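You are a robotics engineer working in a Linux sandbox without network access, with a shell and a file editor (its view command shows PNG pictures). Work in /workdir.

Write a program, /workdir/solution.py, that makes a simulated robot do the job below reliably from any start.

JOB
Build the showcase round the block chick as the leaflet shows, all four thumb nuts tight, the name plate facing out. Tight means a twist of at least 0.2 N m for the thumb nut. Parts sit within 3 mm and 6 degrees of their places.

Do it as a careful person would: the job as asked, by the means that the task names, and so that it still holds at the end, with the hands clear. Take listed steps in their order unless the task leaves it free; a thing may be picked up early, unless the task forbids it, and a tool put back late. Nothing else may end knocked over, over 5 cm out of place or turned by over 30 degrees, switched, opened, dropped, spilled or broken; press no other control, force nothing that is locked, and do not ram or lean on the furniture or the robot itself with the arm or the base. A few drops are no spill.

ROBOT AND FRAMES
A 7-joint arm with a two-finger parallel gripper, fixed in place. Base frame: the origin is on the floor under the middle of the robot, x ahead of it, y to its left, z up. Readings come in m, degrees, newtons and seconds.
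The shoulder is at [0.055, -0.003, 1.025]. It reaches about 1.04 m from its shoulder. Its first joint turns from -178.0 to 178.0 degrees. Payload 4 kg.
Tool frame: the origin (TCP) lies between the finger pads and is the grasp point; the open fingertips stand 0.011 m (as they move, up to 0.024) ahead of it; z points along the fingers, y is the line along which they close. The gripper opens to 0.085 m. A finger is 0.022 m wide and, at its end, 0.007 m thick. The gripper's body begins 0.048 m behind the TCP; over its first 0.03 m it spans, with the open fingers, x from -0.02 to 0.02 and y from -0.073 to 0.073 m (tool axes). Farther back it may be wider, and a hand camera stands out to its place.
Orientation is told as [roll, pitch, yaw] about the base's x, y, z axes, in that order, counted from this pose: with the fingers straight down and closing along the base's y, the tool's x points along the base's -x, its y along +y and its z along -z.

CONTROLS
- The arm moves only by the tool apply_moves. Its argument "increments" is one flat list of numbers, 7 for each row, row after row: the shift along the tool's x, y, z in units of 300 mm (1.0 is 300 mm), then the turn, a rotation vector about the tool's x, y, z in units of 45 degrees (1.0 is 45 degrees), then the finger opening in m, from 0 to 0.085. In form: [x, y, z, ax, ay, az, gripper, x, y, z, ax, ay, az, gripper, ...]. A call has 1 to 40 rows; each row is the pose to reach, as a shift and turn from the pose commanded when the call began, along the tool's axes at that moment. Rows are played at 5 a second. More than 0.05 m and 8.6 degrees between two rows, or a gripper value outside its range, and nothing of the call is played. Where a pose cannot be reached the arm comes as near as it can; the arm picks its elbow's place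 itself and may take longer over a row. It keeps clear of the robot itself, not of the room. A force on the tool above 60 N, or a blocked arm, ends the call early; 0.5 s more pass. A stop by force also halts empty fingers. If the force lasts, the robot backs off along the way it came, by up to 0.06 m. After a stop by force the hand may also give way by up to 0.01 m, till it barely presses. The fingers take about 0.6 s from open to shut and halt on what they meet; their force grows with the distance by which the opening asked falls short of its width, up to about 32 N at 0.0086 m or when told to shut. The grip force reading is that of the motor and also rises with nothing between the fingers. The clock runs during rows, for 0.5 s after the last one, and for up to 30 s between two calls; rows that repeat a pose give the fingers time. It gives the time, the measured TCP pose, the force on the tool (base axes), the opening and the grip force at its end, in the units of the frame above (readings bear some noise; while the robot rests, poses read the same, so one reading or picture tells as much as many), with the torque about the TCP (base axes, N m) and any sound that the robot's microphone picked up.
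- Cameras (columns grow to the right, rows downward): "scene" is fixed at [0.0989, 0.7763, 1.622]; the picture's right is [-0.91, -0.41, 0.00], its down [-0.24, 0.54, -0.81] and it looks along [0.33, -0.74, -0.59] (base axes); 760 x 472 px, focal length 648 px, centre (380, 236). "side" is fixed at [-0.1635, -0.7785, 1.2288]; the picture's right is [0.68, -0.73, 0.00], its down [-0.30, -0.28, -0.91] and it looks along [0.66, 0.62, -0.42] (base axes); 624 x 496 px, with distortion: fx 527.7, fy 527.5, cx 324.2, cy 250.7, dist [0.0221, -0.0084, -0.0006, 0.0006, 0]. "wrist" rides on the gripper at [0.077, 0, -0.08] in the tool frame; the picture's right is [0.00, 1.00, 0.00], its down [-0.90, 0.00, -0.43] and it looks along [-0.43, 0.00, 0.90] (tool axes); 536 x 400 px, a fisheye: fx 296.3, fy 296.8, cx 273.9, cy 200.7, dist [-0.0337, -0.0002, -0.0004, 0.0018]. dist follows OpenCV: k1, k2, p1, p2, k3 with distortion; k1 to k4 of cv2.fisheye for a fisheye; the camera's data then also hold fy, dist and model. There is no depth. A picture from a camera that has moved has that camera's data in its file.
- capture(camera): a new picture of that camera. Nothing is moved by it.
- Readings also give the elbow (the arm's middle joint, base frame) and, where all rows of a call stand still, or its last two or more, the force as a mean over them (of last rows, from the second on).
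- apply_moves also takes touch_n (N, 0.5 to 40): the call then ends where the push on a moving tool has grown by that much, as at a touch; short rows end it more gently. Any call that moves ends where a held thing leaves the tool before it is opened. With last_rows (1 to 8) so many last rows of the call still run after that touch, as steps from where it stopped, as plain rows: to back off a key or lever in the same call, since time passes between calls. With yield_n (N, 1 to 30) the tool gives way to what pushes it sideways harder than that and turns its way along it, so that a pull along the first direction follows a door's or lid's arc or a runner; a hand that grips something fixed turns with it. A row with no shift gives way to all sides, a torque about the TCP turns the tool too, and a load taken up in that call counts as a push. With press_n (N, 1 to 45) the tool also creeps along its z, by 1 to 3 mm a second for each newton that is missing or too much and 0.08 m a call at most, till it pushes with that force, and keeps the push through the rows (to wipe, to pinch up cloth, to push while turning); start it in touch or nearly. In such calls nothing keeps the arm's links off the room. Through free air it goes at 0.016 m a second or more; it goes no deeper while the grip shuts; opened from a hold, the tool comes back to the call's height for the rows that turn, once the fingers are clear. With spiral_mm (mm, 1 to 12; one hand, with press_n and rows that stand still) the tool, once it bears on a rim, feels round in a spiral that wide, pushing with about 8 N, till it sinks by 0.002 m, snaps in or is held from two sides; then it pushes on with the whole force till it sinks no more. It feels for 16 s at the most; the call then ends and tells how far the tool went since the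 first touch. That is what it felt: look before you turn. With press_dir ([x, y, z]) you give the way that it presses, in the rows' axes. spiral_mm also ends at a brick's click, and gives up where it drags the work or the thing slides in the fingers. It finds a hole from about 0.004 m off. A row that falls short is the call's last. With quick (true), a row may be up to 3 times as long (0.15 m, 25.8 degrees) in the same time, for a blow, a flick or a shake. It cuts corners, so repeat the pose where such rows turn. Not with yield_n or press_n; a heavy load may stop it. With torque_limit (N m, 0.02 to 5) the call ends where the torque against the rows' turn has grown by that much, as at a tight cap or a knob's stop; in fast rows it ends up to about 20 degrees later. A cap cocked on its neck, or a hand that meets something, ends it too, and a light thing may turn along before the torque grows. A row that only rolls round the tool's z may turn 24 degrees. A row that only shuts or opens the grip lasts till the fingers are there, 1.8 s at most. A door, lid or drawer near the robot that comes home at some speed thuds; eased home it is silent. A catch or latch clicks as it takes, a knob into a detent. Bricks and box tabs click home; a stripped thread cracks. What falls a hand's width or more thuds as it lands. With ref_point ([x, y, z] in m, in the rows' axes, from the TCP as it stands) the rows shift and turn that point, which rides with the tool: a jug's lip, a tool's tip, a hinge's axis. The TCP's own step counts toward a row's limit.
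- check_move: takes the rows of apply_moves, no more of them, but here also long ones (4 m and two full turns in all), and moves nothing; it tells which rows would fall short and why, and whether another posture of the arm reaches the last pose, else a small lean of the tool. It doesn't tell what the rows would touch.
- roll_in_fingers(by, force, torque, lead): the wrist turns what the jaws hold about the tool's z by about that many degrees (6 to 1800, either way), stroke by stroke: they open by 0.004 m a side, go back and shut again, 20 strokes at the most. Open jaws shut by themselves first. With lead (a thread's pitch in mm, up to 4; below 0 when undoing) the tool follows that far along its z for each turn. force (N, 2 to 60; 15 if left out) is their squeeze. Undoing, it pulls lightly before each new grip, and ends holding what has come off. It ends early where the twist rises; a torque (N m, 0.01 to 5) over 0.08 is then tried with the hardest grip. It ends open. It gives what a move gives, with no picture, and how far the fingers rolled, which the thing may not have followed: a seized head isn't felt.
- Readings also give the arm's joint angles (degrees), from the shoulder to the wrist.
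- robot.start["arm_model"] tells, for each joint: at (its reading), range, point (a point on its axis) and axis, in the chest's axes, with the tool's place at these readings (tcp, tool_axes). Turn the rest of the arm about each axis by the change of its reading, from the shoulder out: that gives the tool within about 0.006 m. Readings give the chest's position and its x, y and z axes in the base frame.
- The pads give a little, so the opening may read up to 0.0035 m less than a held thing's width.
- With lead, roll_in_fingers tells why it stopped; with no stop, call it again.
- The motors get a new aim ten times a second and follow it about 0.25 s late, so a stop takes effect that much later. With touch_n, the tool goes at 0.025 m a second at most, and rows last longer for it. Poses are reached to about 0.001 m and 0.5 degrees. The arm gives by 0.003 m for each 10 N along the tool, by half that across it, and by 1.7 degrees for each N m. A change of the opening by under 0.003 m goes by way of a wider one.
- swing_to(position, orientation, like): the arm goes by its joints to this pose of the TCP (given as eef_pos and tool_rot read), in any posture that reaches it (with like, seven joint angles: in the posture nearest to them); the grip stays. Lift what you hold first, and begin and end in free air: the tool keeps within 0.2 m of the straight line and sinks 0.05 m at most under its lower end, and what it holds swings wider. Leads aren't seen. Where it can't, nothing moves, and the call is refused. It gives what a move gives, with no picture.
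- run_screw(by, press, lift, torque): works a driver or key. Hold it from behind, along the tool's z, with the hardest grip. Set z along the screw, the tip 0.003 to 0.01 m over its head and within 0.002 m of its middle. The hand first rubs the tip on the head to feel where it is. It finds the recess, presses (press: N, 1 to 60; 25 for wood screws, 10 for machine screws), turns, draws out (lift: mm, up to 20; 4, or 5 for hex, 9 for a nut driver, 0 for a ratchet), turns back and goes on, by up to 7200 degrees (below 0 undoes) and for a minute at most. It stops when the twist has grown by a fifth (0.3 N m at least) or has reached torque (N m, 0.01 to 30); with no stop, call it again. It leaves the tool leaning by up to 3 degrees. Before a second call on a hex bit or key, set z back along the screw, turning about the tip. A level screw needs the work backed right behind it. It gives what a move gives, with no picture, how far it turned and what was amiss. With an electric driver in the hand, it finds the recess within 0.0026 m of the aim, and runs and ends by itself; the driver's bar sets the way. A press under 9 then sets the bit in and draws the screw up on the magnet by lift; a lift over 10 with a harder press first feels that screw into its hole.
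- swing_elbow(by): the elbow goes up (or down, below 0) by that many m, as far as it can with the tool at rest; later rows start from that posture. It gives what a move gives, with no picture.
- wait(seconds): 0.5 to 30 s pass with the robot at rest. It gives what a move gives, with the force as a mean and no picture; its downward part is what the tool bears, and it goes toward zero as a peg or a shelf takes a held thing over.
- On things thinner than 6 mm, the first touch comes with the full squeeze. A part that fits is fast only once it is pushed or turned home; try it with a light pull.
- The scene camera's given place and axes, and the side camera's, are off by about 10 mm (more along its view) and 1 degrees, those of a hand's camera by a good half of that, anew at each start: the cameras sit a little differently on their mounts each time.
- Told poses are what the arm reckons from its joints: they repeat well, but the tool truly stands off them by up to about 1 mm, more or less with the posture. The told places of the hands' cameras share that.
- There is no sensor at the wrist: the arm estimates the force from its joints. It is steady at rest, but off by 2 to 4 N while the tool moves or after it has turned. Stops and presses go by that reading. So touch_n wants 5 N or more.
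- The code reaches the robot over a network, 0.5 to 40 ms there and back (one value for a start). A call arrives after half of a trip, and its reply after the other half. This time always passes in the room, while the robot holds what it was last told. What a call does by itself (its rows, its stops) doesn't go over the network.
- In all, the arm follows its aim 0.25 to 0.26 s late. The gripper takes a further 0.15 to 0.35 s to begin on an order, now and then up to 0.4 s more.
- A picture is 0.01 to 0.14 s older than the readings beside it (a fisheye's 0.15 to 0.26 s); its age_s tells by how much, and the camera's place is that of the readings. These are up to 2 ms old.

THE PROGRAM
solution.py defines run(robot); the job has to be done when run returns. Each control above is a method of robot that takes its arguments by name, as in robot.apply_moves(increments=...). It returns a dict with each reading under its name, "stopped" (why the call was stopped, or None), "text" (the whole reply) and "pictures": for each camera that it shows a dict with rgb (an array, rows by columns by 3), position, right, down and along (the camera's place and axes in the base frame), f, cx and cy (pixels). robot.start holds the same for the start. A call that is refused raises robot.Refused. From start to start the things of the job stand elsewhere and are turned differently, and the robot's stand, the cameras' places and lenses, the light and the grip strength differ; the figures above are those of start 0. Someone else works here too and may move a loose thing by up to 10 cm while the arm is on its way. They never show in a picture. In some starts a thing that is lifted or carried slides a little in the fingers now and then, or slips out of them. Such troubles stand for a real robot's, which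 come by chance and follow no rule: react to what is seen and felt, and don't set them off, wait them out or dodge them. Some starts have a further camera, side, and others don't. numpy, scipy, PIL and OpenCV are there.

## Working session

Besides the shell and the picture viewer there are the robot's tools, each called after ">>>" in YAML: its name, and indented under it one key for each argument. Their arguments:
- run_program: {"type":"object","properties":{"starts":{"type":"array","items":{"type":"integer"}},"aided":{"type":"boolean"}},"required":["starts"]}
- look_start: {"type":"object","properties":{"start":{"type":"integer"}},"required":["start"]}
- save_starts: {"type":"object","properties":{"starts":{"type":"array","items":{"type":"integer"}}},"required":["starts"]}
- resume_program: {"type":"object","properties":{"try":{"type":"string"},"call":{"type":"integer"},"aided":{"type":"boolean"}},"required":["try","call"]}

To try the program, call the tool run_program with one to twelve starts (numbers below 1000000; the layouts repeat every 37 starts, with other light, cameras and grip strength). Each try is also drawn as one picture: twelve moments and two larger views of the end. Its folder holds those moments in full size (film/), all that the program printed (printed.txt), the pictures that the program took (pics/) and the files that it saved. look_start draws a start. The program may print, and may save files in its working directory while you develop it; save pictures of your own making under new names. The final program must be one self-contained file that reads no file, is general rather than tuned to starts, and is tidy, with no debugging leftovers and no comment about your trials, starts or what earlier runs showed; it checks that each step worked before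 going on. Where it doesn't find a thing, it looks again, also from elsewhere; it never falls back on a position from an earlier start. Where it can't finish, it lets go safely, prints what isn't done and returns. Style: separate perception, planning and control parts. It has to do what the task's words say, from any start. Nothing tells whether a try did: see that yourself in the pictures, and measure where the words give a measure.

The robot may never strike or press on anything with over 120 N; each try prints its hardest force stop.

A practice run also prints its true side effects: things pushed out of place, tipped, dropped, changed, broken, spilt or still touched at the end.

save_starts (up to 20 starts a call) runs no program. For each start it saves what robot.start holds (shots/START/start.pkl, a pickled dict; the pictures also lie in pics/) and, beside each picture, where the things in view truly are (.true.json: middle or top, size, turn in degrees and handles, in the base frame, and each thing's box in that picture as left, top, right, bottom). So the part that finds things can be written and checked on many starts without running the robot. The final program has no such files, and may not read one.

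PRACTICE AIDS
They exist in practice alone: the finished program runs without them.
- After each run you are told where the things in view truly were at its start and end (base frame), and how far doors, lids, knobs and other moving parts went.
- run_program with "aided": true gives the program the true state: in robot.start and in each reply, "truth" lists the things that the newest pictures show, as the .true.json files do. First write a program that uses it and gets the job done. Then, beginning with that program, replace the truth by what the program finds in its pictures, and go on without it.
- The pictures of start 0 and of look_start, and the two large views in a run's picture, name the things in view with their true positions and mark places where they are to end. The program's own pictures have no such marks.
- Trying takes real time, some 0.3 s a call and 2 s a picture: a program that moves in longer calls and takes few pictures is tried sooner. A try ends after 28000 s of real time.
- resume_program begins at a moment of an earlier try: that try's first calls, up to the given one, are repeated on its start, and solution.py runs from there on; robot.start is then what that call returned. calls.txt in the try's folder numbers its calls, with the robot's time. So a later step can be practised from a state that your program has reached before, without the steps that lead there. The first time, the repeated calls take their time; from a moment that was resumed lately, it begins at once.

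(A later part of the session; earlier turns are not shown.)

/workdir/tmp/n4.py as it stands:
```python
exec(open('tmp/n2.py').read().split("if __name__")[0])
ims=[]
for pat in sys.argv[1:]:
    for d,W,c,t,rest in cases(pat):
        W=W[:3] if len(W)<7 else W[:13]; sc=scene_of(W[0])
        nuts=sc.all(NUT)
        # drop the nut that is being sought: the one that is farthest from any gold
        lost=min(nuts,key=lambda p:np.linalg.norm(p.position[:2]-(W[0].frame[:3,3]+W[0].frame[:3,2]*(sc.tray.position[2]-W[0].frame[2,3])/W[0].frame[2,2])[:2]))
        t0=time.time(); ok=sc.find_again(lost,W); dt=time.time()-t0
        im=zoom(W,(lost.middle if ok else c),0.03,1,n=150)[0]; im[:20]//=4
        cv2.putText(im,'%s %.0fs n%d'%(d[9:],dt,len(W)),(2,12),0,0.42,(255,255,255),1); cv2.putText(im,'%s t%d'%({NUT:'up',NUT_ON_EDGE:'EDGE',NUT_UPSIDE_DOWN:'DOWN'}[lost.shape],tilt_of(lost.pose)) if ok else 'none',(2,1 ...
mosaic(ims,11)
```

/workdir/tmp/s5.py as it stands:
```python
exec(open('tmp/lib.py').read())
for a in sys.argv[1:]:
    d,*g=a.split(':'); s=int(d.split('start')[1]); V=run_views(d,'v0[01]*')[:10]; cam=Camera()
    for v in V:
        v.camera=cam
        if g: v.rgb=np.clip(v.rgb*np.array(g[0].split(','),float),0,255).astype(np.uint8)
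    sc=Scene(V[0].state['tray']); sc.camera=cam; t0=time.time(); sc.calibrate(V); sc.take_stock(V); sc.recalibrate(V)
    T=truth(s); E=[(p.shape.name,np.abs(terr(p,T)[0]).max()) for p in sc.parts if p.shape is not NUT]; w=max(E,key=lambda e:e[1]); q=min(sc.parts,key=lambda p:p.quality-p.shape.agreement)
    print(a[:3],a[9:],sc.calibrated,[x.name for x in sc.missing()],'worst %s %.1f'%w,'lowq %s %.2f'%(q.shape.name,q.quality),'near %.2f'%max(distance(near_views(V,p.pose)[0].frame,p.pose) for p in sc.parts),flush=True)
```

```bash
cd /workdir && cat src/60_job.py
```

```text
# ======================================================================== the job

# Where the camera looks in the tray's frame (m), the hand's heading against the tray, and its lean.
SURVEY = [(-0.24, 0, 0, 15), (0.08, -0.03, 0, -15), (0.3, 0, -10, 10), (0.3, -0.04, -90, 15), (0.1, -0.04, -90, 15),
          (-0.1, -0.04, -90, 10), (-0.3, -0.04, -90, 15), (-0.28, 0, -160, 5), (-0.04, 0, -180, -15), (0.2, 0, -180, 20)]
# Where a part that stands on the rim of its seat is tried next (mm).
PROBES = [(0, 0), (0, 0), (1.1, 0), (0, 1.1), (-1.1, 0), (0, -1.1), (1.3, 1.3), (-1.3, -1.3), (-1.3, 1.3), (1.3, -1.3)]
RACK_PROBES = [0, 0.8, -0.8, 1.6, -1.6, 2.4, -2.4]
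TRIES = 8
THREAD_PITCH = 1.0 * MM
FULL_TURN = 2300  # enough to bring a nut down on the lid
STROKE = 276
JAMMED, FIRM_TWIST, TIGHT = 0.9, 0.4, 0.22  # N m
NUT_TRAVEL = 5.5 * MM


class Unfinished(Exception):
    """The job can't go on."""


class OffTheRod(Exception):
    """The fingers don't find the nut that was left on a rod."""


class Builder:
    def __init__(self, robot):
        self.robot, self.arm = robot, Arm(robot)
        self.scene = Scene(rough_tray(robot.start["pictures"]["scene"]))
        self.planned, self.done = [], []
        self.lost, self.just_found, self.setbacks = [], None, 0

    def room(self, but=None):
        return Room(self.scene, self.scene.without(but))

    def spots(self, part):
        return spot_targets(Room(self.scene, self.scene.without(part) + self.planned), part)

    def look(self):
        return self.arm.look(self.scene.camera)

    # ---------------------------------------------------------------- finding things

    def view_from(self, target, heading, lean, height):
        arm, room = self.arm, self.room()
        with suppress(OutOfReach):
            arm.travel(room, room.over(viewpoint(target, heading, lean, height), arm.load), None if arm.part else WIDEST)
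        return self.look()

    def views_round(self, target, height):
        heading, turn = yaw_of(self.arm.tool), -np.sign(self.arm.roll + 0.1)
        return (self.view_from(target, heading + turn * angle, lean, height) for angle, lean in ((0, 20), (45, -5), (90, 10)))

    def tour(self, shift=0.0):
        tray = self.scene.tray.pose
        stations = [(carry(tray, (u + shift, v + shift, 0)), yaw_of(tray) + heading, lean, 0.31) for u, v, heading, lean in SURVEY]
        ends = [abs(roll_of(viewpoint(*stations[k])) - self.arm.roll) for k in (0, -1)]
        return [self.view_from(*station) for station in stations[::1 if ends[0] < ends[1] else -1]]

    def survey(self):
        scene = self.scene
        for shift in (0, 0.03, -0.03):
            views = self.tour(shift)
            if not scene.calibrated:
                scene.calibrate(views)
            if scene.calibrated:
                first_sight = not scene.parts
                scene.take_stock(views)
                if first_sight:
                    scene.recalibrate(views)
                if not scene.missing():
                    return scene.add_holders()
        raise Unfinished("not found: " + ", ".join(shape.name for shape in scene.missing()))

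    def search(self, part):
        """Finds a part anew: round the place where it was last seen, then all over the tray."""
        scene, last_seen = self.scene, part.position
        views = list(self.views_round(np.array([*part.position[:2], scene.tray.position[2]]), 0.33 if part.riders else 0.27))
        for shift in (0, 0.03, None):
            found = scene.find_again(part, views)
            if found and (part.fallen or (part.shape in NUTS and np.linalg.norm((part.position - last_seen)[:2]) > 0.06)):
                found = scene.find_again(part, views + list(self.views_round(part.middle, 0.22))) or part.fallen
            if found:
                break
            if shift is None:
                raise Unfinished(f"the {part.shape.name} can't be found")
            views = views[:3] + self.tour(shift)
        self.just_found = part

    def seen_in(self, seat, shape):
        """The pose at which pictures show a part in its seat: from where the hand is, else from other sides."""
        scene, base_seen = self.scene, False
        for last in (False, True):
            for view in chain([self.look()], self.views_round(carry(scene.base.pose, seat.local[:3, 3]), 0.24)):
                base_seen |= scene.confirm(scene.base, view)
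                place = scene.sight(shape, seat.local, view)
                if place is not None:
                    return place
            if base_seen or last:
                raise Setback("it isn't in its place")
            self.search(scene.base)

    # ---------------------------------------------------------------- taking and leaving a part

    def grasp(self, part, grasp, opening, settled=None):
        """Brings the fingers round the part, where a last picture shows it, and shuts them on it.

        settled: the grasp once the part has come round to the pads, if they meet it askew.
        """
        arm, scene, width = self.arm, self.scene, GRIPS[part.shape].width
        if grasp is None:
            raise Setback("there is no room to grasp it")
        arm.travel(self.room(), stand_off(footing(scene, part) @ grasp), opening)
        view = self.look()
        as_known = scene.confirm(part, view) and not (part.shape is NUT and hole_shows(part, view))
        if not as_known and part is not self.just_found:
            raise Setback("it doesn't lie as it did")
        if part.shape is PLATE and lettering(part, view) < 0.08:
            scene.plate_back = -scene.plate_back
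            raise Setback("its lettering isn't on this side")
        self.just_found, goal = None, footing(scene, part) @ grasp
        arm.move(backed(goal, STAND_OFF - 0.015))
        if not any(arm.feel(goal, 0.005, 8) or distance(arm.tool, goal) < 1.5 * MM for _ in range(2)):
            arm.move(backed(arm.command, STAND_OFF))
            raise Setback("something is in the fingers' way")
        arm.set_grip(0.0)
        if not max(width - 4 * MM, width / 2) < arm.opening < (opening if part.fallen else width + 3 * MM):
            arm.release(opening)
            raise Setback("the fingers didn't shut on it")
        miss = inverse(arm.tool) @ goal
        miss = pose(miss[:3, 3] * (1, 0, 1)) @ about("y", turn_between(arm.tool, goal)[1])
        part.home = part.home if part.fallen else part.pose
        arm.hold(part, miss @ inverse(grasp if settled is None else settled))

    def placing(self, part, targets):
        return best_placing(self.room(part), GRIPS[part.shape], inverse(self.arm.in_hand), targets, self.arm.roll)

    def hover(self, targets):
        """Carries the held part over the best of the targets, and gives the pose at which it is to be left."""
        arm, part = self.arm, self.arm.part
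        _, number, turn = self.placing(part, targets)
        place = part.home if turn is None else targets[number][0] @ turn
        for _ in range(3):
            arm.travel(self.room(part), raised(place, 0.045) @ inverse(arm.in_hand))
            before = part.pose
            if not arm.look_at_load(self.look()) or mismatch(part.shape, before, part.pose) < 6 * MM:
                break
        return place

    def set_down(self, targets=None):
        """Leaves the held part on a free spot; a pane, the lid and the name plate where they came from."""
        arm, part = self.arm, self.arm.part
        place = self.hover([] if part.shape in (PANE, LID, PLATE) else targets or self.spots(part))
        rack = HOLDERS[part.shape].height if part.shape in (PANE, PLATE) else np.inf
        for probe in RACK_PROBES:
            if self.sink(place @ pose((0, probe * MM, 0)), -1.5 * MM, 3 * MM, 6, 4 * MM) < 0.6 * rack:
                arm.release(GRIPS[part.shape].released)
                part.pose, part.fallen = place, tilt_of(place) > 45
                return
            arm.move(raised(arm.command, 0.012))
        raise Setback("it doesn't go into the rack")

    def regrip(self, pane, target):
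        """Stands the held pane on the mat, where slack fingers keep it upright, and takes it anew by the middle of its top."""
        arm, slack = self.arm, GRIPS[PANE].width + 5 * MM
        place = self.hover(self.spots(pane))
        spare = carry(place @ inverse(arm.in_hand), hand_corners(0, 0))[..., 2].min() - place[2, 3] - 3 * MM
        self.sink(place, -np.clip(spare, 1.5 * MM, 0.045), 3 * MM, 12, -np.inf)
        for _ in range(3):
            pane.pose = place
            grasp = best_grasp(self.room(pane), pane, target, arm.roll)[1]
            if grasp is None:
                raise Setback("there is no room to grasp it")
            if (place @ grasp)[:3, 1] @ arm.tool[:3, 1] < 0:
                grasp = about("z", 180) @ grasp
            arm.let_be()
            arm.set_grip(slack)
            arrived = arm.play(way_to_top(place, arm.command, place @ grasp) + [place @ grasp])
            arm.set_grip(0.0)
            if not arrived or arm.opening < GRIPS[PANE].width / 2:
                arm.release(GRIPS[PANE].released)
                raise Setback("it got out from between the fingers")
            arm.hold(pane, inverse(arm.tool) @ place)
            before, place = place, see_between_fingers(pane, self.look(), self.scene.without(pane))
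            arm.hold(pane, inverse(arm.tool) @ place)
            if distance(before, place) < 5 * MM:
                break

    def pick_up(self, part):
        """Pinches a fallen part where the fingers can get at it, and lifts it gently.

        Gives the places that it can be taken to: upright ones, or for a post that can't be stood up at once, others.
        """
        arm, spots = self.arm, self.spots(part)
        ways = [(spots, steepest) for steepest in (60, STEEPEST)]
        if part.shape is POST:
            ways.insert(2 if part.pinches else 1, (lying_targets(self.room(part), part), 120))
        for targets, steepest in ways:
            plan = best_pinch(self.scene, part, targets, steepest)
            if plan:
                break
        else:
            raise Setback("it lies where the fingers can't get at it")
        part.pose, before, after, opening = plan
        part.pinches.append(part.pose @ before)
        if part.shape is POST:
            _, number, turn = best_placing(self.room(part), GRIPS[POST], after, targets, arm.roll)
            part.home = targets[number][0] @ turn
        inward = (part.middle - (part.pose @ before)[:3, 3]) * (1, 1, 0)
        self.grasp(part, before, opening, after)
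        askew = np.linalg.norm(turn_between(before, after))
        arm.move(shifted(arm.command, 0.07 * UP + inward / np.linalg.norm(inward) * askew * 0.5 * MM), 0.007)
        return targets

    def relocate(self, part, targets=None):
        if part.fallen:
            return self.set_down(self.pick_up(part))
        self.grasp(part, *best_grasp(self.room(part), part, targets or self.spots(part), self.arm.roll)[1:])
        self.set_down(targets)

    def tip_over(self, nut):
        """Brings a nut a quarter turn nearer to upright, or else to a place where there is room for that."""
        arm, (turn, place) = self.arm, turning_places(self.room(nut), nut)
        if turn is None:
            self.relocate(nut, [(place, 0)])
        else:
            tools = turn @ quarter_turn(nut.shape)
            self.grasp(nut, tools[0], GRIPS[NUT].width + 14 * MM)
            *rows, last = arm.command @ inverse(tools[0]) @ tools[1:]
            if not arm.play(arm.line(arm.command, rows[0], 0.01) + rows + rows[-1:]):
                raise Setback("the hand was stopped")
            arm.feel(raised(last, -MM), 2 * MM, 6)
            arm.release(GRIPS[NUT].released)
        self.search(nut)

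    def fetch(self, part, seat):
        """Takes the part for its seat. A fallen one is first stood up, a small one that lies awkwardly moved to a free spot."""
        scene = self.scene
        target = [(scene.base.pose @ seat.local, seat.depth + 5 * MM)]
        for _ in range(9):
            if part.shape in (NUT_UPSIDE_DOWN, NUT_ON_EDGE):
                self.tip_over(part)
                continue
            if part.fallen and part.shape is PANE:
                self.pick_up(part)
            if part.held:
                return self.regrip(part, target)
            if not part.fallen:
                cost, grasp, opening = best_grasp(self.room(part), part, target, self.arm.roll, plain=part.shape is NUT)
                steady = tilt_of(part.pose) < 4 and not scene.on_rim(part)
                if part.shape not in (NUT, BEARING, CHICK) or (steady and cost < 6):
                    return self.grasp(part, grasp, opening)
            self.relocate(part)
        raise Setback("there is no room to grasp it")

    # ---------------------------------------------------------------- putting a part in

    def aim(self, part, seat, turn):
        """Looks at the held part and at its seat from close by, and gives the seat's pose."""
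        arm, scene, room = self.arm, self.scene, self.room(part)
        tool = raised(scene.base.pose @ seat.local @ turn, seat.depth + 0.04) @ inverse(arm.in_hand)
        if part.shape is not PLATE:
            tool = room.over(shifted(tool, carry(about("z", yaw_of(tool)), (0.03, 0, 0))), arm.load)
        arm.travel(room, tool)
        view = self.look()
        if not arm.look_at_load(view) and self.setbacks < 2:
            raise Setback("it can't be made out in the fingers")
        slid = distance(arm.in_hand, arm.taken_as) > (2.5 if part.shape is NUT else 12) * MM
        if slid or np.linalg.norm(turn_between(arm.in_hand, arm.taken_as)) > 8:
            raise Setback("it has slid in the fingers")
        place = scene.locate(seat, view)
        if place is None:
            self.lost.append(scene.base)
            raise Setback("its seat isn't where it was")
        return place @ turn

    def sink(self, place, level, step, force, enough):
        """Lowers the held part towards a pose, to a level over it; gives the height that it reached.

        After a touch it pushes again, till it is down far enough or that gains nothing.
        """
        arm, part, up = self.arm, self.arm.part, place[:3, 2] if tilt_of(place) < 45 else UP

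        def height():
            return (part.position - place[:3, 3]) @ up

        for push in range(6):
            before = height()
            levels = np.linspace(before, level, 2 + int(abs(before - level) / step))[1:]
            rows = [reaching(shifted(place, each * up) @ inverse(arm.in_hand), foot_of(arm.load)) for each in levels]
            if arm.play(rows, touch_n=force) or height() < enough or (push and before - height() < MM):
                break
        return height()

    def lower(self, part, place, depth):
        """Lowers the held part into its seat; False if it stands on something or is turned in the fingers by that."""
        arm, home = self.arm, 30 * MM if part.shape in (POST, PANE) else min(8 * MM, 0.55 * depth)

        def turned():
            return part.shape in (POST, PANE, LID) and arm.load_has_turned(self.look(), self.scene.without(part))

        if part.shape in (POST, PANE):
            if self.sink(place, depth - 7 * MM, 2 * MM, 6, depth - 5 * MM) > depth - 4 * MM or turned():
                return False
            self.sink(place, -2 * MM, 4 * MM, 10, 3 * MM)
        elif self.sink(place, -2 * MM, 2 * MM, 6 if part.shape in (NUT, LID) else 8, min(2 * MM, home)) > home and part.shape is PLATE:
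            arm.seek()
        return part.position[2] - place[2, 3] < home and not turned()

    def insert(self, part, seat):
        """Puts the held part into its seat, trying round about where it doesn't go in at once."""
        arm = self.arm
        turn = self.placing(part, [(self.scene.base.pose @ seat.local, seat.depth + 5 * MM)])[2]
        if turn is None:
            raise Setback("it can't be put in as it is held")
        for probe in PROBES:
            place = self.aim(part, seat, turn) @ pose((*np.multiply(probe, MM), 0))
            margin = 26 * MM if part.shape is PANE else 8 * MM
            entry = reaching(place @ pose((seat.depth + margin) * UP) @ inverse(arm.in_hand), foot_of(arm.load))
            arm.travel(self.room(part), entry)
            if self.lower(part, place, seat.depth):
                return
            if part.shape is NUT:
                self.turn_nut(part, -20, 0)  # frees a thread that has caught
            arm.move(reaching(raised(arm.command, entry[2, 3] - arm.command[2, 3]), foot_of(arm.load)), 0.01)
        raise Setback("it doesn't go in")

    # ---------------------------------------------------------------- the nuts

    def turn_nut(self, nut, angle, press):
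        """Turns the held nut clockwise about its own axis, pressed down a little."""
        start = self.arm.command
        self.arm.play([raised(swung(start, -each, nut.position), -press - THREAD_PITCH * each / 360)
                       for each in np.linspace(0, angle, int(abs(angle) / 8) + 2)], torque_limit=JAMMED)

    def run_down(self, place, turned):
        """Spins the nut down its rod with a light grip, in long strokes, and tightens it; False if it doesn't get tight."""
        arm, grip = self.arm, GRIPS[NUT]
        light, slack = grip.width - 5 * MM, grip.width + 8 * MM
        tool = raised(place, -THREAD_PITCH * turned / 360) @ grip.grasp(0, 3.5 * MM, 0, 0)
        tool = swung(tool, STROKE / 2 - roll_of(tool), place[:3, 3])
        arm.travel(self.room(), reaching(raised(tool, 0.015), np.zeros(3)), grip.released)
        if not any(arm.feel(tool, 0.005, 8) or distance(arm.tool, tool) < 2 * MM for _ in range(2)):
            raise OffTheRod
        arm.set_grip(light)
        while turned < 2 * FULL_TURN:
            if abs(arm.opening - grip.width) > 3 * MM:
                raise OffTheRod
            stroke = min(STROKE, FULL_TURN + 20 - turned) if turned < FULL_TURN else STROKE
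            free = arm.spin(stroke, torque_limit=JAMMED)
            turned += stroke
            if turned >= FULL_TURN or not free:
                arm.spin(min(-1, arm.roll - 90), regrip=slack)
                if self.tighten(slack):
                    return True
            arm.grip = light
            arm.spin(min(-1, arm.roll - STROKE / 2), THREAD_PITCH * stroke / 360 * (turned < FULL_TURN), regrip=slack)
        return False

    def tighten(self, slack):
        """Twists the nut till several strokes have met enough torque. They are short, as the reading drifts in long ones."""
        stops = 0
        self.arm.twist(36, slack, FIRM_TWIST)
        for stroke in range(12):
            stops += self.arm.twist(12, slack, TIGHT)
            if stops == 4 or (stroke == 5 and not stops):
                break
        return stops == 4

    def screw(self, place, turned):
        try:
            return self.run_down(place, turned)
        finally:
            self.arm.release(GRIPS[NUT].released)

    # ---------------------------------------------------------------- the steps

    def persist(self, part, action):
        """Tries an action on a part till it works. After a setback it sets down what it can, and looks for what is lost."""
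        for self.setbacks in range(TRIES):
            try:
                if self.arm.part and self.arm.part.shape is not PANE:
                    self.set_down()
                while self.lost:
                    if not self.lost[-1].held:
                        self.search(self.lost[-1])
                    self.lost.pop()
                return action()
            except (Setback, self.robot.Refused) as setback:
                print(f"{part.shape.name}: {setback}; trying again")
                if part in self.scene.parts and part not in self.lost:
                    self.lost.insert(0, part)
        raise Unfinished(f"the {part.shape.name} went wrong {TRIES} times")

    def make_room(self):
        """Slides the base to where all of the job is in reach, after moving small parts that would be in the way."""
        scene = self.scene
        place, in_the_way = best_base_place(scene)
        case = finished_case(place)
        for nut in scene.all(NUT):
            room = Room(scene, [scene.tray, *scene.holders, *scene.all(PLATE), *case])
            later = 0 if nut in in_the_way else best_grasp(room, nut, spot_targets(room, nut), 0)[0]
            if later > 5 and best_grasp(self.room(nut), nut, self.spots(nut), 0)[0] < later - 2:
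                in_the_way.append(nut)
        self.planned = case[:1]
        for part in in_the_way:
            self.persist(part, lambda: self.relocate(part))
        self.planned, origin = [], scene.base.pose
        if distance(place, origin) > 5 * MM:
            self.persist(scene.base, lambda: self.slide_base(origin, place))

    def slide_base(self, origin, place):
        """Slides the base by its pin, unless it is no longer where the move was planned from."""
        base, arm, grip = self.scene.base, self.arm, GRIPS[BASE]
        if distance(base.pose, origin) > 5 * MM:
            return
        room, grasps = self.room(base), [grip.grasp(heading, *grip.styles[0][2:]) for heading in grip.headings]
        costs = [room.cost(base.pose @ grasp, 0.03, grip.width, NOTHING) + abs(roll_of(base.pose @ grasp) - arm.roll) / 300
                 for grasp in grasps]
        self.grasp(base, grasps[np.argmin(costs)], 0.03)
        arm.feel(shifted(arm.command, (place[:3, 3] - base.position) * (1, 1, 0)), 0.004, 20)
        arm.release(0.04)
        self.search(base)

    def mount(self, part, seat):
        """Takes a part to its seat, leaves it there, and sees that it is in."""
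        arm, scene, turned = self.arm, self.scene, 0
        self.fetch(part, seat)
        try:
            self.insert(part, seat)
            if part.shape is NUT:
                turned = np.clip(arm.roll + STROKE / 2, 120, STROKE)
                self.turn_nut(part, turned, MM)
        except Slip:
            if np.linalg.norm((scene.base.pose @ seat.local)[:2, 3] - part.position[:2]) > 0.04:
                raise
        arm.release(GRIPS[part.shape].released)
        place = self.seen_in(seat, part.shape)
        scene.parts.remove(part)
        scene.base.riders.append((part.shape, raised(seat.local, -NUT_TRAVEL if part.shape is NUT else 0)))
        return place, turned

    def fill(self, seat, part):
        """Mounts the part, and screws it down if it is a nut; False if that doesn't get tight."""
        for _ in range(3):
            place, turned = self.persist(part, lambda: self.mount(part, seat))
            with suppress(OffTheRod):
                return part.shape is not NUT or self.persist(part, lambda: self.screw(place, turned))
            print("nut: it isn't on its rod; trying again")
            self.scene.base.riders.pop()
            self.scene.parts.append(part)
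            self.lost.append(part)
        raise Unfinished("a nut doesn't stay on its rod")

    def build(self):
        self.survey()
        self.make_room()
        for shape, seats in LEAFLET:
            for seat in sorted(seats, key=lambda seat: -np.linalg.norm(carry(self.scene.base.pose, seat.local[:3, 3]) - SHOULDER)):
                part = min(self.scene.all(shape), key=lambda part: np.linalg.norm(part.position - SHOULDER))
                if self.fill(seat, part):
                    self.done.append(seat)

    def withdraw(self):
        """Sets a part that is still held down, and takes the hand clear of the work."""
        arm = self.arm
        if arm.part:
            self.set_down()
        arm.move(reaching(raised(self.room().over(arm.command), 0.06), np.zeros(3)))


def run(robot):
    builder = Builder(robot)
    try:
        builder.build()
    except (Unfinished, Setback, robot.Refused) as trouble:
        print(f"Stopped: {trouble}.")
    try:
        builder.withdraw()
    except (Setback, robot.Refused) as trouble:
        print(f"The hand couldn't withdraw: {trouble}.")
    undone = [shape.name for shape, seats in LEAFLET for seat in seats if seat not in builder.done]
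    print(f"Not in place or not tight: {', '.join(undone)}." if undone else "The showcase is built.")
```

```bash
cd /workdir && export OMP_NUM_THREADS=1 && cp -r src tmp/src_v8 && (timeout 500 python3 tmp/s5.py 028_start126 028_start66 019_start38 2>&1 | tail -5 &  timeout 500 python3 tmp/n4.py '029_*' 2>&1 | tail -20; wait); cat tmp/hook.py
```

```text
028 126 True [] worst chick 7.5 lowq chick 0.62 near 0.37
028 66 True [] worst pane 2.2 lowq chick 0.76 near 0.36
019 38 True [] worst turntable 1.6 lowq nut 0.70 near 0.39


# ---- DEV HOOK
import pickle, time, traceback
np.set_printoptions(precision=1, suppress=True, linewidth=200)
_L = open("log.txt", "w"); _B = {}; _n = [0, 0, 0]
_KEY = {"base": BASE, "lid": LID, "turntable": TURNTABLE, "post": POST, "pane": PANE, "bearing": BEARING, "plate": PLATE, "nut": NUT, "chick": CHICK, "nut_down": NUT_UPSIDE_DOWN, "nut_edge": NUT_ON_EDGE}
_NAME = {s: k for k, s in _KEY.items()}
class _Abort(BaseException): pass
def _log(*a):
    b = _B.get("b"); t = b.arm.reply.get("time_s", 0) if b else 0
    print(f"{t:6.1f} c{_n[1]}", *a, file=_L, flush=True)
def _p(m): return "None" if m is None else f"{m[:3,3]*1000} y{yaw_of(m):.1f} t{tilt_of(m):.1f}"
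def _true(part):
    T = _B.get("truth") or []
    T = T["things"] if isinstance(T, dict) else T
    C = [t for t in T if any(k in t["name"] and s.name == part.shape.name for k, s in _KEY.items())]
    if not C: return ""
    c = carry(part.pose, [0, {BASE: -0.01, CHICK: 0.004}.get(part.shape, 0), part.shape.height / 2])
    t = min(C, key=lambda t: np.linalg.norm(t["centre"] - c)); r = part.shape.repeat
    if part.shape in NUTS and np.linalg.norm(t["centre"] - c) > 0.03: return ""
    return f"ERR{(c - t['centre'])*1000}" + (f" dy{(yaw_of(part.pose) - t['yaw'] + r/2) % r - r/2:.1f}" if r else "") + (f" TILT{t['tilt']}" if t["tilt"] else "")
class _Robot:
    def __init__(s, r): s.r = r; s.start = r.start; s.Refused = r.Refused
    def __getattr__(s, k):
        def f(**kw):
            _n[1] += 1
            try: r = getattr(s.r, k)(**kw)
            except s.Refused as e: _log("REFUSED", k, e); raise
            if r.get("truth"): _B["truth"] = r["truth"]
            if k != "capture":
                txt = r["text"]; snd = [l for l in txt.split("\n") if "sound" in l.lower() or "heard" in l.lower()]
                if r["stopped"] or snd or k != "apply_moves" or VERBOSE:
                    _log("   >", k[:5], len(kw.get("increments", [])) // 7, {a[:5]: b for a, b in kw.items() if a in ("by", "touch_n")}, np.array(r["eef_pos"]) * 1000, np.array(r["tool_rot"]), "F", np.array(r["contact_force"]), "Tz", r["wrist_torque"][2], f"o{r['opening']*1000:.1f} g{r['grasp_force']}", "J", np.round(r["joint angles"]).astype(int)[2:], f"e{r['elbow'][2]:.2f}", (r["stopped"] or "").replace("stopped in ", "").replace("the force on the tool changed by as much as was asked", "touch")[:60], snd or "", r.get("fingers rolled", ""))
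                if r.get("time_s", 0) > LIMIT: raise _Abort("time")
            return r
        return f
def _state(b):
    names = {s: k for k, s in _KEY.items()}
    return dict(parts=[(names[m.shape], m.pose, m is not p, m.held) for p in b.scene.parts for m in p.members], tray=b.scene.tray.pose, mount=b.scene.camera.mount, gains=b.scene.camera.gains,
                holders=[([k for k, s in _KEY.items() if HOLDERS.get(s) is p.shape][0], p.pose) for p in b.scene.holders], in_hand=b.arm.in_hand, tool=b.arm.tool, call=_n[1], filled=len(b.done))
def _wrap(cls, name, before=None, after=None):
    old = getattr(cls, name)
    def new(self, *a, **k):
        ctx = before(self, *a, **k) if before else None
        r = old(self, *a, **k)
        if after: after(self, r, ctx, *a, **k)
        return r
    setattr(cls, name, new)
def _look(b, v, ctx):
    import inspect
    who = [f.function for f in inspect.stack(0)[2:5] if f.function not in ("new", "<listcomp>", "<lambda>", "<genexpr>")][0]
    _n[0] += 1
    pic = dict(rgb=v.rgb, position=v.told[:3, 3], right=v.told[:3, 0], down=v.told[:3, 1], along=v.told[:3, 2], f=v.focal[0], fy=v.focal[1], cx=v.centre[0], cy=v.centre[1], dist=v.distortion)
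    pickle.dump(dict(pictures=dict(wrist=pic), arm=dict(opening=v.opening), truth=_B.get("truth"), state=_state(b)), open(f"v{_n[0]:03d}_{who}.pkl", "wb"))
_wrap(Builder, "look", after=_look)
_fit = fit; _last = []
def fit(parts, *a, **k):
    _fit(parts, *a, **k); _last.append(parts[0]); del _last[:-90]
def _q(m): return next((f"q{p.quality:.2f}/{p.edges_seen}" for p in _last if p.pose is m), f"best q{max(p.quality for p in _last):.2f}")
def _pre(self, part, *a): _last.clear(); return getattr(part, "pose", None)
_wrap(Scene, "confirm", _pre, lambda s, r, c, p, v: _log(f"  v{_n[0]} confirm", p.shape.name, r, _q(_last[-1].pose), "d", (_last[-1].position - c[:3, 3]) * 1000, _true(p)))
_wrap(Scene, "sight", _pre, lambda s, r, c, sh, local, v: _log(f"  v{_n[0]} sight", sh.name, _q(r), "NONE" if r is None else (r[:3, 3] - (s.base.pose @ local)[:3, 3]) * 1000, "" if r is None else _true(Part(sh, r))))
_sih = see_in_hand
def see_in_hand(part, view, tool, *a):
    _last.clear(); r = _sih(part, view, tool, *a)
    _log(f"  v{_n[0]} hand", part.shape.name, _q(r), f"n{len(_last)}", "NONE" if r is None else f"tool d{(r[:3, 3] - part.position) @ tool[:3, :3] * 1000} r{turn_between(inverse(tool) @ part.pose, inverse(tool) @ r)} " + _true(part.at(r)))
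    return r
_wrap(Builder, "tighten", after=lambda b, r, c, *a: _log("   tight", r))
def _survey(b, r, ctx):
    _log("mount", b.scene.camera.mount[:3, 3] * 1000, turn_between(np.eye(4), b.scene.camera.mount), "tray", _p(b.scene.tray.pose))
    _B["truth"] = b.robot.start.get("truth")
    for p in b.scene.parts: _log("  survey", p.shape.name, _p(p.pose), f"q{p.quality:.2f}", _true(p))
_wrap(Builder, "survey", after=_survey)
_wrap(Builder, "search", lambda b, p, *a: _log("SEARCH", p.shape.name, _p(p.pose)), lambda b, r, c, p, *a: _log("FOUND", p.fallen, p.shape.name, _p(p.pose), _NAME[p.shape], _true(p)))
_wrap(Builder, "grasp", lambda b, p, g, o, *a: g is None or _log("GRASP", p.shape.name, f"lean {tilt_of(g @ DOWN):.0f} at", g[:3, 3] * 1000, f"open {o*1000:.0f}"), lambda b, r, c, p, *a: _log("   held", f"{b.arm.opening*1000:.1f} g{b.arm.reply['grasp_force']}"))
_wrap(Builder, "sink", after=lambda b, r, c, p, level, *a: _log(f"   sink to {level*1000:.1f}: {r*1000:.1f}"))
_wrap(Builder, "lower", after=lambda b, r, c, p, *a: _log("   lower", r, p.shape.name, "" if not r or not _B["probe"].any() else f"probe in tool {(c[:3, :3] @ np.append(_B['probe'], 0)) @ b.arm.tool[:3, :3]}"), before=lambda b, p, place, *a: place)
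_B["probe"] = np.zeros(2)
class _Probes(list):
    def __iter__(s):
        for p in list.__iter__(s): _B["probe"] = np.array(p); yield p
PROBES = _Probes(PROBES)
_bp = best_pinch
def best_pinch(scene, part, targets, *a):
    r = _bp(scene, part, targets, *a)
    if r is None: _log("PINCH none", *a); return r
    place, b, af, o = r; tool = place @ b
    _log(f"PINCH tip", backed(af, -0.0235)[:3, 3] * 1000, f"lean {tilt_of(af @ DOWN):.0f} askew {np.linalg.norm(turn_between(b, af)):.0f} tilt {tilt_of(tool @ DOWN):.0f} roll {roll_of(tool):.0f} open {o*1000:.0f}")
    return r
for _name in ("pick_up", "regrip"): _wrap(Builder, _name, lambda b, *a, _name=_name: (globals().update(VERBOSE=True), _log(_name.upper())), lambda *a: globals().update(VERBOSE=False))
_sbf = see_between_fingers
def see_between_fingers(part, view, *a):
    _last.clear(); r = _sbf(part, view, *a)
    _log(f"  v{_n[0]} between", _q(r), "d", carry(inverse(part.pose), r[:3, 3]) * 1000, _true(part.at(r))); return r
_wrap(Builder, "relocate", lambda b, p, *a: _log("RELOCATE", p.shape.name))
_wrap(Builder, "tip_over", lambda b, p: _log("TIP OVER", _NAME[p.shape], _p(p.pose)))
_wrap(Builder, "set_down", lambda b, *a: _log("SET DOWN"))
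_wrap(Builder, "hover", after=lambda b, r, c, *a: _log("   hover", _p(r), "tool tilt", round(tilt_of(b.arm.tool @ DOWN)), "J", np.round(b.arm.reply["joint angles"]).astype(int)))
_wrap(Builder, "mount", lambda b, p, s: _log("MOUNT", p.shape.name, f"cpu {time.process_time():.0f} real {time.time() - _B['t0']:.0f}"))
_wrap(Arm, "swing", lambda a, room, goal: _log("SWING", _p(goal), _p(a.tool)))
_wrap(Builder, "__init__", after=lambda b, *a: _B.update(b=b))
for _name in ():
    _wrap(Builder, _name, lambda b, *a: (globals().update(VERBOSE=True), _log("SCREW", _p(b.arm.tool), _p(a[0].pose) if isinstance(a[0], Part) else _p(a[1])))[0], lambda *a: globals().update(VERBOSE=False))
_print = print
def print(*a, **k):
    if "file" not in k:
        _log("PRINT", *a); _n[2] += "trying again" in str(a)
        if _n[2] > SETBACKS: raise _Abort("setbacks")
    _print(*a, **k)
_run = run
def run(robot):
    _B["t0"] = time.time()
    try: _run(_Robot(robot))
    except _Abort as e: _log("ABORT", e); _print("ABORT", e)
    except Exception: _log(traceback.format_exc()); raise
    _log("END real", round(time.time() - _B["t0"]))
VERBOSE, LIMIT, SETBACKS = False, 1900, 12
```

```bash
cd /workdir && export OMP_NUM_THREADS=1 && head -30 tmp/lib.py | cut -c1-220; grep -n "survey chick" runs/028_start126/log.txt; grep -n "chick" src/35_scene.py src/30_perception.py | head; cat src/35_scene.py
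```

```text
import glob,json,pickle,time,sys
exec(''.join(open(f).read() for f in sorted(glob.glob('/workdir/src/*.py'))))
np.set_printoptions(precision=2,suppress=True,linewidth=170)
def truth(s): return json.load(open(glob.glob(f'/workdir/shots/{s%37}/pics/*scene*.true.json')[0]))['things']
def start(s): return pickle.load(open(f'/workdir/shots/{s%37}/start.pkl','rb'))
def load(pat,cam):
    V=[]
    for f in sorted(glob.glob(pat)):
        r=pickle.load(open(f,'rb')); p=r['pictures']['wrist']; a=r.get('arm') or p.get('arm') or {'opening':0.085}
        v=View(p,cam,a['opening']); v.arm=a; v.truth=r.get('truth'); v.name=f.split('/')[-1][:-4]; V.append(v)
    return V
def draw(v,parts,others=(),sc=2,half=None):
    im=cv2.resize(np.clip(v.image[...,:3]*(0.6+0.4*v.free[...,None]),0,255).astype(np.uint8)[:,:,::-1],None,fx=sc,fy=sc,interpolation=cv2.INTER_CUBIC); A=[]
    for part in parts:
        P,_,o=measure_edges(v,part,[*parts,*others],2)
        if not len(P): continue
        uv=(v.project(P)+0.5)*sc-0.5; A.append(uv)
        for p,e in zip(uv,o): cv2.circle(im,(int(p[0]*16),int(p[1]*16)),14,(0,255,0) if abs(e)<1 else (255,0,255),-1,cv2.LINE_AA,4)
    if half:
        c=np.vstack(A).mean(0) if A else np.array([half,half]); im=cv2.getRectSubPix(im,(2*half,2*half),(float(c[0]),float(c[1])))
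    return im
def mosaic(ims,cols,f='/workdir/tmp/m.png'):
    ims=list(ims)
    while len(ims)%cols: ims.append(ims[0]*0)
    cv2.imwrite(f,np.vstack([np.hstack(ims[i:i+cols]) for i in range(0,len(ims),cols)]))
def mountstr(c): return str(np.r_[c.mount[:3,3]*1000,Rotation.from_matrix(c.mount[:3,:3]).as_rotvec(degrees=True)])
def persp(v,c,half,n=260,parts=()):
    pos=v.frame[:3,3]; d=c-pos; D=np.linalg.norm(d); d/=D; r=np.cross(d,[0,0,1.]); r/=np.linalg.norm(r); dn=np.cross(d,r)
    g=np.linspace(-half,half,n); X,Y=np.meshgrid(g,g); P=c+X[...,None]*r+Y[...,None]*dn
    im=np.clip(sample(v.image,v.project(P),cv2.INTER_CUBIC)[...,:3],0,255).astype(np.uint8)[:,:,::-1].copy()
14:  21.3 c20   survey chick [414.1 142.6 741.6] y-79.5 t8.6 q0.66 ERR[-0.9 -3.5 -2.2] dy-2.5 TILT10


class Scene:
    """What is known of the table: the tray, its holders and the parts."""

    KIT = ((BASE, 1), (LID, 1), (TURNTABLE, 1), (POST, 4), (PANE, 4), (BEARING, 1), (CHICK, 1), (PLATE, 1), (NUT, 4))

    def __init__(self, tray):
        self.tray = Part(TRAY, tray)
        self.camera = Camera()
        self.calibrated = False
        self.parts, self.holders = [], []
        self.plate_back = tray[:3, 1]  # the way that the back of the name plate is taken to face

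    @property
    def base(self):
        return self.all(BASE)[0]

    @property
    def things(self):
        return self.without(None)

    def without(self, part):
        return [self.tray, *self.holders, *(member for other in self.parts if other is not part for member in other.members)]

    def all(self, shape):
        return [part for part in self.parts if part.shape.name == shape.name]

    def missing(self):
        return [shape for shape, count in self.KIT if len(self.all(shape)) < count]

    def outside(self, points):
        """How far the points lie outside the mat (below 0: inside)."""
        local = carry(inverse(self.tray.pose), points)[..., :2]
        return np.max(abs(local) - np.array(TRAY_HALF) * MM, -1)

    def ground(self, points):
        return self.tray.position[2] - MAT_OVER_TABLE * MM * (self.outside(points) > 2 * MM)

    def floor(self, point):
        """The height of what a small part rests on at this point: the build or the ground."""
        tops = [thing.position[2] + solid[5] for base in self.all(BASE) for thing in base.members for solid in thing.shape.solids
                if min(solid[1:4:2] - solid[0:4:2]) > 0.04 and covers(solid, carry(inverse(thing.pose), point))]
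        return max(tops, default=self.ground(point))

    def chart(self, views, cell=0.002, height=0.0):
        return Map(views, raised(self.tray.pose, height), np.array(TRAY_HALF) * MM + 0.14, cell)

    def calibrate(self, views):
        """Finds the tray, and the camera's mount and the mat's height from the big flat parts."""
        self.camera.balance(views)
        chart = Map(views, self.tray.pose, (0.62, 0.38), 0.004)
        self.tray.pose = chart.matches(TRAY, 1, np.arange(-15, 15.1, 1.5))[0][1]
        lid, turntable, base = (Part(shape, chart.matches(shape, 1)[0][1]) for shape in (LID, TURNTABLE, BASE))
        fit([lid, turntable, base], views, reaches=(12, 9, 6, 4, 3, 2), calibrate=True)
        for view in views:
            view.develop()
        self.tray.pose = pose([*self.tray.position[:2], lid.position[2]], self.tray.pose[:3, :3])
        fit([self.tray], views, [lid, turntable, base])
        self.calibrated = self.tray.recognised and sum(part.recognised for part in (lid, turntable, base)) >= 2

    def take_stock(self, views):
        """Finds the parts that are still missing."""
        coarse, fine = self.chart(views, 0.004), self.chart(views)
        for shape, count in self.KIT:
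            if len(self.all(shape)) < count:
                self.parts += self.find(shape, count - len(self.all(shape)), coarse if shape.radius > 0.07 else fine)

    def recalibrate(self, views):
        level = [part for part in self.parts if part.shape not in (NUT, CHICK, PLATE) and self.lies_flat(part)]
        before = level[0].position[2]
        fit(level, views, self.things, reaches=(3, 2, 2), calibrate=True)
        self.tray.pose = raised(self.tray.pose, level[0].position[2] - before)
        for part in self.parts:
            if part not in level:
                part.pose = raised(part.pose, level[0].position[2] - before)
                fit([part], views, self.things, reaches=(3, 2))

    def add_holders(self):
        self.holders = [Part(HOLDERS[part.shape], part.pose) for part in self.parts if part.shape in HOLDERS]

    def lies_flat(self, part):
        return tilt_of(part.pose) < 0.3 and abs(part.position[2] - self.tray.position[2]) < 0.5 * MM

    def find(self, shape, count, chart):
        """Up to count parts of this shape that are not among the known ones."""
        found = []
        places = (place for score, place in chart.matches(shape, 40)
                  if score > 0.12 and not self.taken(Part(shape, place), found) and near_views(chart.views, place))
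        for place in islice(places, count + 7):
            turns = {BASE: range(0, 360, 90), CHICK: range(0, 360, 30), POST: (0, 22, 45, 67)}.get(shape, (0,))
            if shape is PLATE and place[:3, 1] @ self.plate_back < 0:
                turns = (180,)
            part = self.settle(shape, [place @ about("z", turn) for turn in turns], chart.views)
            if part.recognised and not self.taken(part, found):
                found.append(part)
            if len(found) == count:
                break
        return found

    def taken(self, part, found=()):
        """Whether a find is only another sight of a known part, and doesn't lie on top of it."""
        for other in [*(member for known in self.parts if not known.held for member in known.members), *found]:
            middle, underside = carry(inverse(other.pose), part.middle), part.position[2] - other.position[2]
            if any(covers(solid, middle, 5 * MM) and (underside < solid[5] - 5 * MM or other.shape not in (BASE, LID, TURNTABLE))
                   for solid in other.shape.solids):
                return True
        return False

    def settle(self, shape, starts, views):
        """The best fit from these starts: standing on the ground, or tipped where that agrees better."""
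        def tried(place, errors, reaches):
            part = Part(shape, place)
            fit([part], views, self.things, errors, reaches)
            return part

        def merit(part, edges_due=1):
            return part.merit(edges_due) + 0.4 * marks_seen(part, views)

        def merit_tipped(part):
            return merit(part, 0.85 * flat.edges_seen)

        middle = pose(shape.height / 2 * UP)
        views = [view for view in views if shape.radius > 0.07 or unhidden(view, (starts[0] @ middle)[None, :3, 3], [])[0]] or views
        flat = max((tried(upright([*place[:2, 3], self.floor(place[:3, 3])], yaw_of(place)), FLAT, (6, 4, 2.5, 2))
                    for place in starts), key=merit)
        if len(views) < 2 or shape in HOLDERS:
            return flat
        if shape is BASE:
            tipped = tried(flat.pose, NEARLY_FLAT, (4, 3, 2))
            return tipped if tilt_of(tipped.pose) > 0.5 and tipped.quality > flat.quality + 0.02 else flat
        if flat.quality > shape.agreement + 0.2 and (shape is LID or not self.on_rim(flat)):
            return flat
        tips = [np.eye(4)] + [about(axis, sign * (30 if shape.radius < 0.04 else 10)) for axis in "xy" for sign in (-1, 1)]
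        starts = [flat.pose @ about("z", turn) @ middle @ tip @ inverse(middle)
                  for turn in ((0, 90, 180, 270) if shape.repeat else (0,)) for tip in tips]
        if shape is CHICK:
            starts += [upright(flat.position + 21 * MM * UP, yaw) @ about("x", 90) @ about("z", side) @ inverse(middle)
                       for yaw in range(0, 360, 30) for side in range(0, 360, 90)]
        rough = sorted((tried(place, LOOSE, (8, 5, 3)) for place in starts), key=merit_tipped)
        tipped = max((tried(part.pose, LOOSE, (4, 2.5, 2, 2)) for part in rough[-3:]), key=merit_tipped)
        tipped.fallen = shape is CHICK and tilt_of(tipped.pose) > 50
        return tipped if (tilt_of(tipped.pose) > 5 or not flat.recognised) and merit_tipped(tipped) > merit(flat) + 0.04 else flat

    def on_rim(self, part):
        return abs(self.outside(part.position) - 2 * MM) < part.shape.radius + 5 * MM

    def find_again(self, part, views):
        """Gives a part that was lost the pose at which the pictures show it; False if they don't."""
        self.parts.remove(part)
        if part.riders:
            found = self.find_build(part, views)
        elif part.shape.patches:
            found = self.find_tall(part, views)
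        else:
            found = self.find_small(part.shape, views)
        self.parts.append(part)
        if found:
            part.shape, part.pose, part.fallen = found[0].shape, found[0].pose, found[0].fallen
        return bool(found)

    def find_small(self, shape, views):
        """A part that may have fallen on the ground or on the build."""
        points = [carry(base.pose, (0, y, 0)) for base in self.all(BASE) for y in (-0.1, -0.07, -0.035, 0)]
        for height in sorted({0, *(round(self.floor(point) - self.tray.position[2], 2) for point in points)}):
            chart = self.chart(views, height=height)
            found = self.find_nut(chart) if shape in NUTS else self.find(shape, 1, chart)
            if found:
                return found
        return []

    def find_nut(self, chart):
        """A nut that may have fallen: it lies upside down, stands on its edge, or is upright."""
        def on_edge(yaw):
            nut = Part(NUT_ON_EDGE, upright([*place[:2, 3], self.floor(place[:3, 3])], yaw))
            fit([nut], near, self.things, ANY_WAY_ROUND, (6, 4, 4, 2.5, 2, 2))
            return nut

        for score, place in chart.matches(NUT, 40):
            near = near_views(chart.views, raised(place, 10 * MM), self.things)[:4]
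            if score > 0.4 and near and not self.taken(Part(NUT, place)):
                nut = self.settle(NUT_UPSIDE_DOWN, [place], near)
                if np.mean([hole_shows(nut, view) for view in near]) < 0.5 or tilt_of(nut.pose) > 60:
                    nut, other = self.settle(NUT, [place], near), max(map(on_edge, range(0, 360, 30)), key=lambda trial: trial.quality)
                    nut = other if other.quality > nut.quality + 0.1 or tilt_of(nut.pose) > 60 else nut
                if nut.recognised and not self.taken(nut):
                    return [nut]
        return []

    def find_tall(self, lost, views):
        """A post or a pane: one that stands or, given many pictures, one that leans or lies anyhow."""
        def tried(place, errors=LOOSE, reaches=(8, 5, 3, 2, 2)):
            part = Part(shape, place, fallen=True)
            fit([part], views, self.things + rims, errors, reaches)
            return part

        def best_of(parts):
            edges_due = 0.8 * max(part.edges_seen for part in parts)
            return max(parts, key=lambda part: part.merit(edges_due))

        shape, thorough, rims = lost.shape, len(views) > 5, []
        for pane in self.all(PANE) if thorough and shape is PANE else []:
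            pane.pose = best_of([tried(pane.pose @ about("x", lean), IN_RACK, (3, 2, 2)) for lean in (0, 4, -4)]).pose
        rims = [Part(PANE_RIM, pane.pose) for pane in self.all(PANE)]
        standing = self.find(shape, 1, self.chart(views))
        starts = [part.pose for part in standing]
        if thorough:
            tips = [about("z", turn) @ about("x", 22) @ about("z", spin - turn) for turn in range(0, 360, 45) for spin in (0, 45)]
            tops = [place for _, place in self.chart(views).matches(shape, 8) if shape is POST and not self.taken(Part(shape, place))]
            starts += [pivoted(place, tip, shape.height * UP) for place in tops[:1] for tip in tips]
            starts += Volume(views, self.tray.pose, shape, [each for part in self.parts for each in part.members]).matches(6)
        if not starts:
            return []
        best = best_of([tried(place) for place in starts])
        for _ in range(12 * thorough):
            nudge = twist(RANDOM.normal(size=6) * np.repeat([3 * MM, 0.07], 3))
            best = best_of([best, tried(pivoted(best.pose, nudge, shape.height / 2 * UP), reaches=(5, 3, 2, 2))])
        ends = [best.pose, turned_over(shape, best.pose)]
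        weights = (1, 1, 8 if abs(best.pose[2, 2]) > 0.5 else 0)
        best.pose = min(ends, key=lambda place: np.linalg.norm((place[:3, 3] - lost.home[:3, 3]) * weights))
        if standing and best.quality > 0.4 and mismatch(shape, standing[0].pose, best.pose) < 8 * MM:
            return standing
        return [best] if thorough and best.quality > 0.5 else []

    def find_build(self, base, views):
        """The base with what is mounted on it, sought by the lid where that is on."""
        shape, local = next((rider for rider in base.riders if rider[0] is LID), (BASE, np.eye(4)))
        trials = [base.at(place @ about("z", turn) @ inverse(local))
                  for _, place in self.chart(views, 0.004, local[2, 3]).matches(shape, 2) for turn in range(0, 360, 90)]
        for trial in trials:
            fit([trial], views, self.things, FLAT, (9, 6, 4, 2.5, 2))
        best = max(trials, key=lambda trial: trial.quality)
        return [best] if best.recognised else []

    def confirm(self, part, view):
        """Follows the part in a new picture; False if it isn't about where it was."""
        trial = part.at(part.pose)
        fit([trial], [view], self.without(part), FLAT, (8, 5, 3, 2, 2))
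        if trial.recognised and distance(trial.pose, part.pose) < 8 * MM:
            part.pose = trial.pose
            return True
        return False

    def sight(self, shape, local, view):
        """The pose at which the picture shows a shape that is to be at this place on the base; None if it doesn't."""
        place = self.base.pose @ local
        others = [thing for thing in self.things if thing.shape is not shape or distance(thing.pose, place) > 10 * MM]
        trials = [Part(shape, place @ pose((x * MM, y * MM, 0))) for x, y in ((0, 0), (2, 0), (0, 2), (-2, 0), (0, -2))]
        for trial in trials:
            fit([trial], [view], others, ON_BASE, (4, 3, 2, 2))
        best = max(trials, key=lambda trial: trial.quality - 0.04 * distance(trial.pose, place) / MM)
        return best.pose if best.recognised and distance(best.pose, place) < 3.5 * MM else None

    def locate(self, seat, view):
        """The seat's pose as the picture shows it: by the things that guide the part in, else by the whole build.

        Rod tips are too small to be trusted unless the build is seen as well.
        """
        if self.confirm(self.base, view):
            place = self.by_guides(seat, view)
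            return self.base.pose @ seat.local if place is None else place
        return None if any(shape is ROD_TIP for shape, _ in seat.guides) else self.by_guides(seat, view)

    def by_guides(self, seat, view):
        sights = [(self.sight(shape, local, view), (self.base.pose @ local)[:3, 3]) for shape, local in seat.guides]
        pairs = np.array([(expected, seen[:3, 3]) for seen, expected in sights if seen is not None])
        if not len(pairs):
            return None
        middles = pairs.mean(0)
        before, after = (pairs - middles).transpose(1, 0, 2)
        turn = np.degrees(np.sum(np.cross(before, after)[:, 2]) / (np.sum(before ** 2) + 1e-9))
        return upright(middles[1], turn) @ shifted(self.base.pose @ seat.local, -middles[0])


def see_in_hand(part, view, tool, others=()):
    """The pose of a held part, which may have slid or turned between the pads; None if it can't be made out."""
    def tried(drop, turn, errors, reaches=(9, 6, 4, 2.5, 2, 2)):
        pads = backed(tool, -0.01)
        trial = part.at(raised(pads @ about("y", turn) @ inverse(pads) @ part.pose, -drop))
        fit([trial], [view], others, errors, reaches, tool[:3, :3])
        return trial

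    def merit(trial):
        moved = distance(trial.pose, part.pose) / MM + np.linalg.norm(turn_between(trial.pose, part.pose))
        risen = max(0, trial.position[2] - part.position[2]) / MM
        return trial.merit(0.8 * firm.edges_seen) - 0.002 * moved - 0.02 * risen

    firm = best = tried(0, 0, FIRM, (5, 3, 2, 2))
    drops = np.arange(0, min(33, part.shape.height / MM), 4)
    for enough, errors, turns in ((0.88, SLID, (0,)), (0.65, HANGING, range(-24, 25, 6))):
        if merit(best) < enough and part.shape not in NUTS:
            slid = max((tried(drop * MM, turn, errors) for drop in drops for turn in turns), key=merit)
            best = slid if merit(slid) > merit(best) + 0.1 else best
    return best.pose if merit(best) > 0.45 else None


def see_between_fingers(pane, view, others):
    """The pose of a pane that stands on the mat between the fingers, somewhere along its length."""
    trials = [pane.at(pane.pose @ pose((x * MM, 0, 0))) for x in range(-28, 29, 4)]
    for trial in trials:
        fit([trial], [view], others, ON_EDGE, axes=pane.pose[:3, :3])
    edges_due = np.median([trial.edges_seen for trial in trials])
    return max(trials, key=lambda trial: trial.merit(edges_due) - 0.002 * distance(trial.pose, pane.pose) / MM).pose
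```

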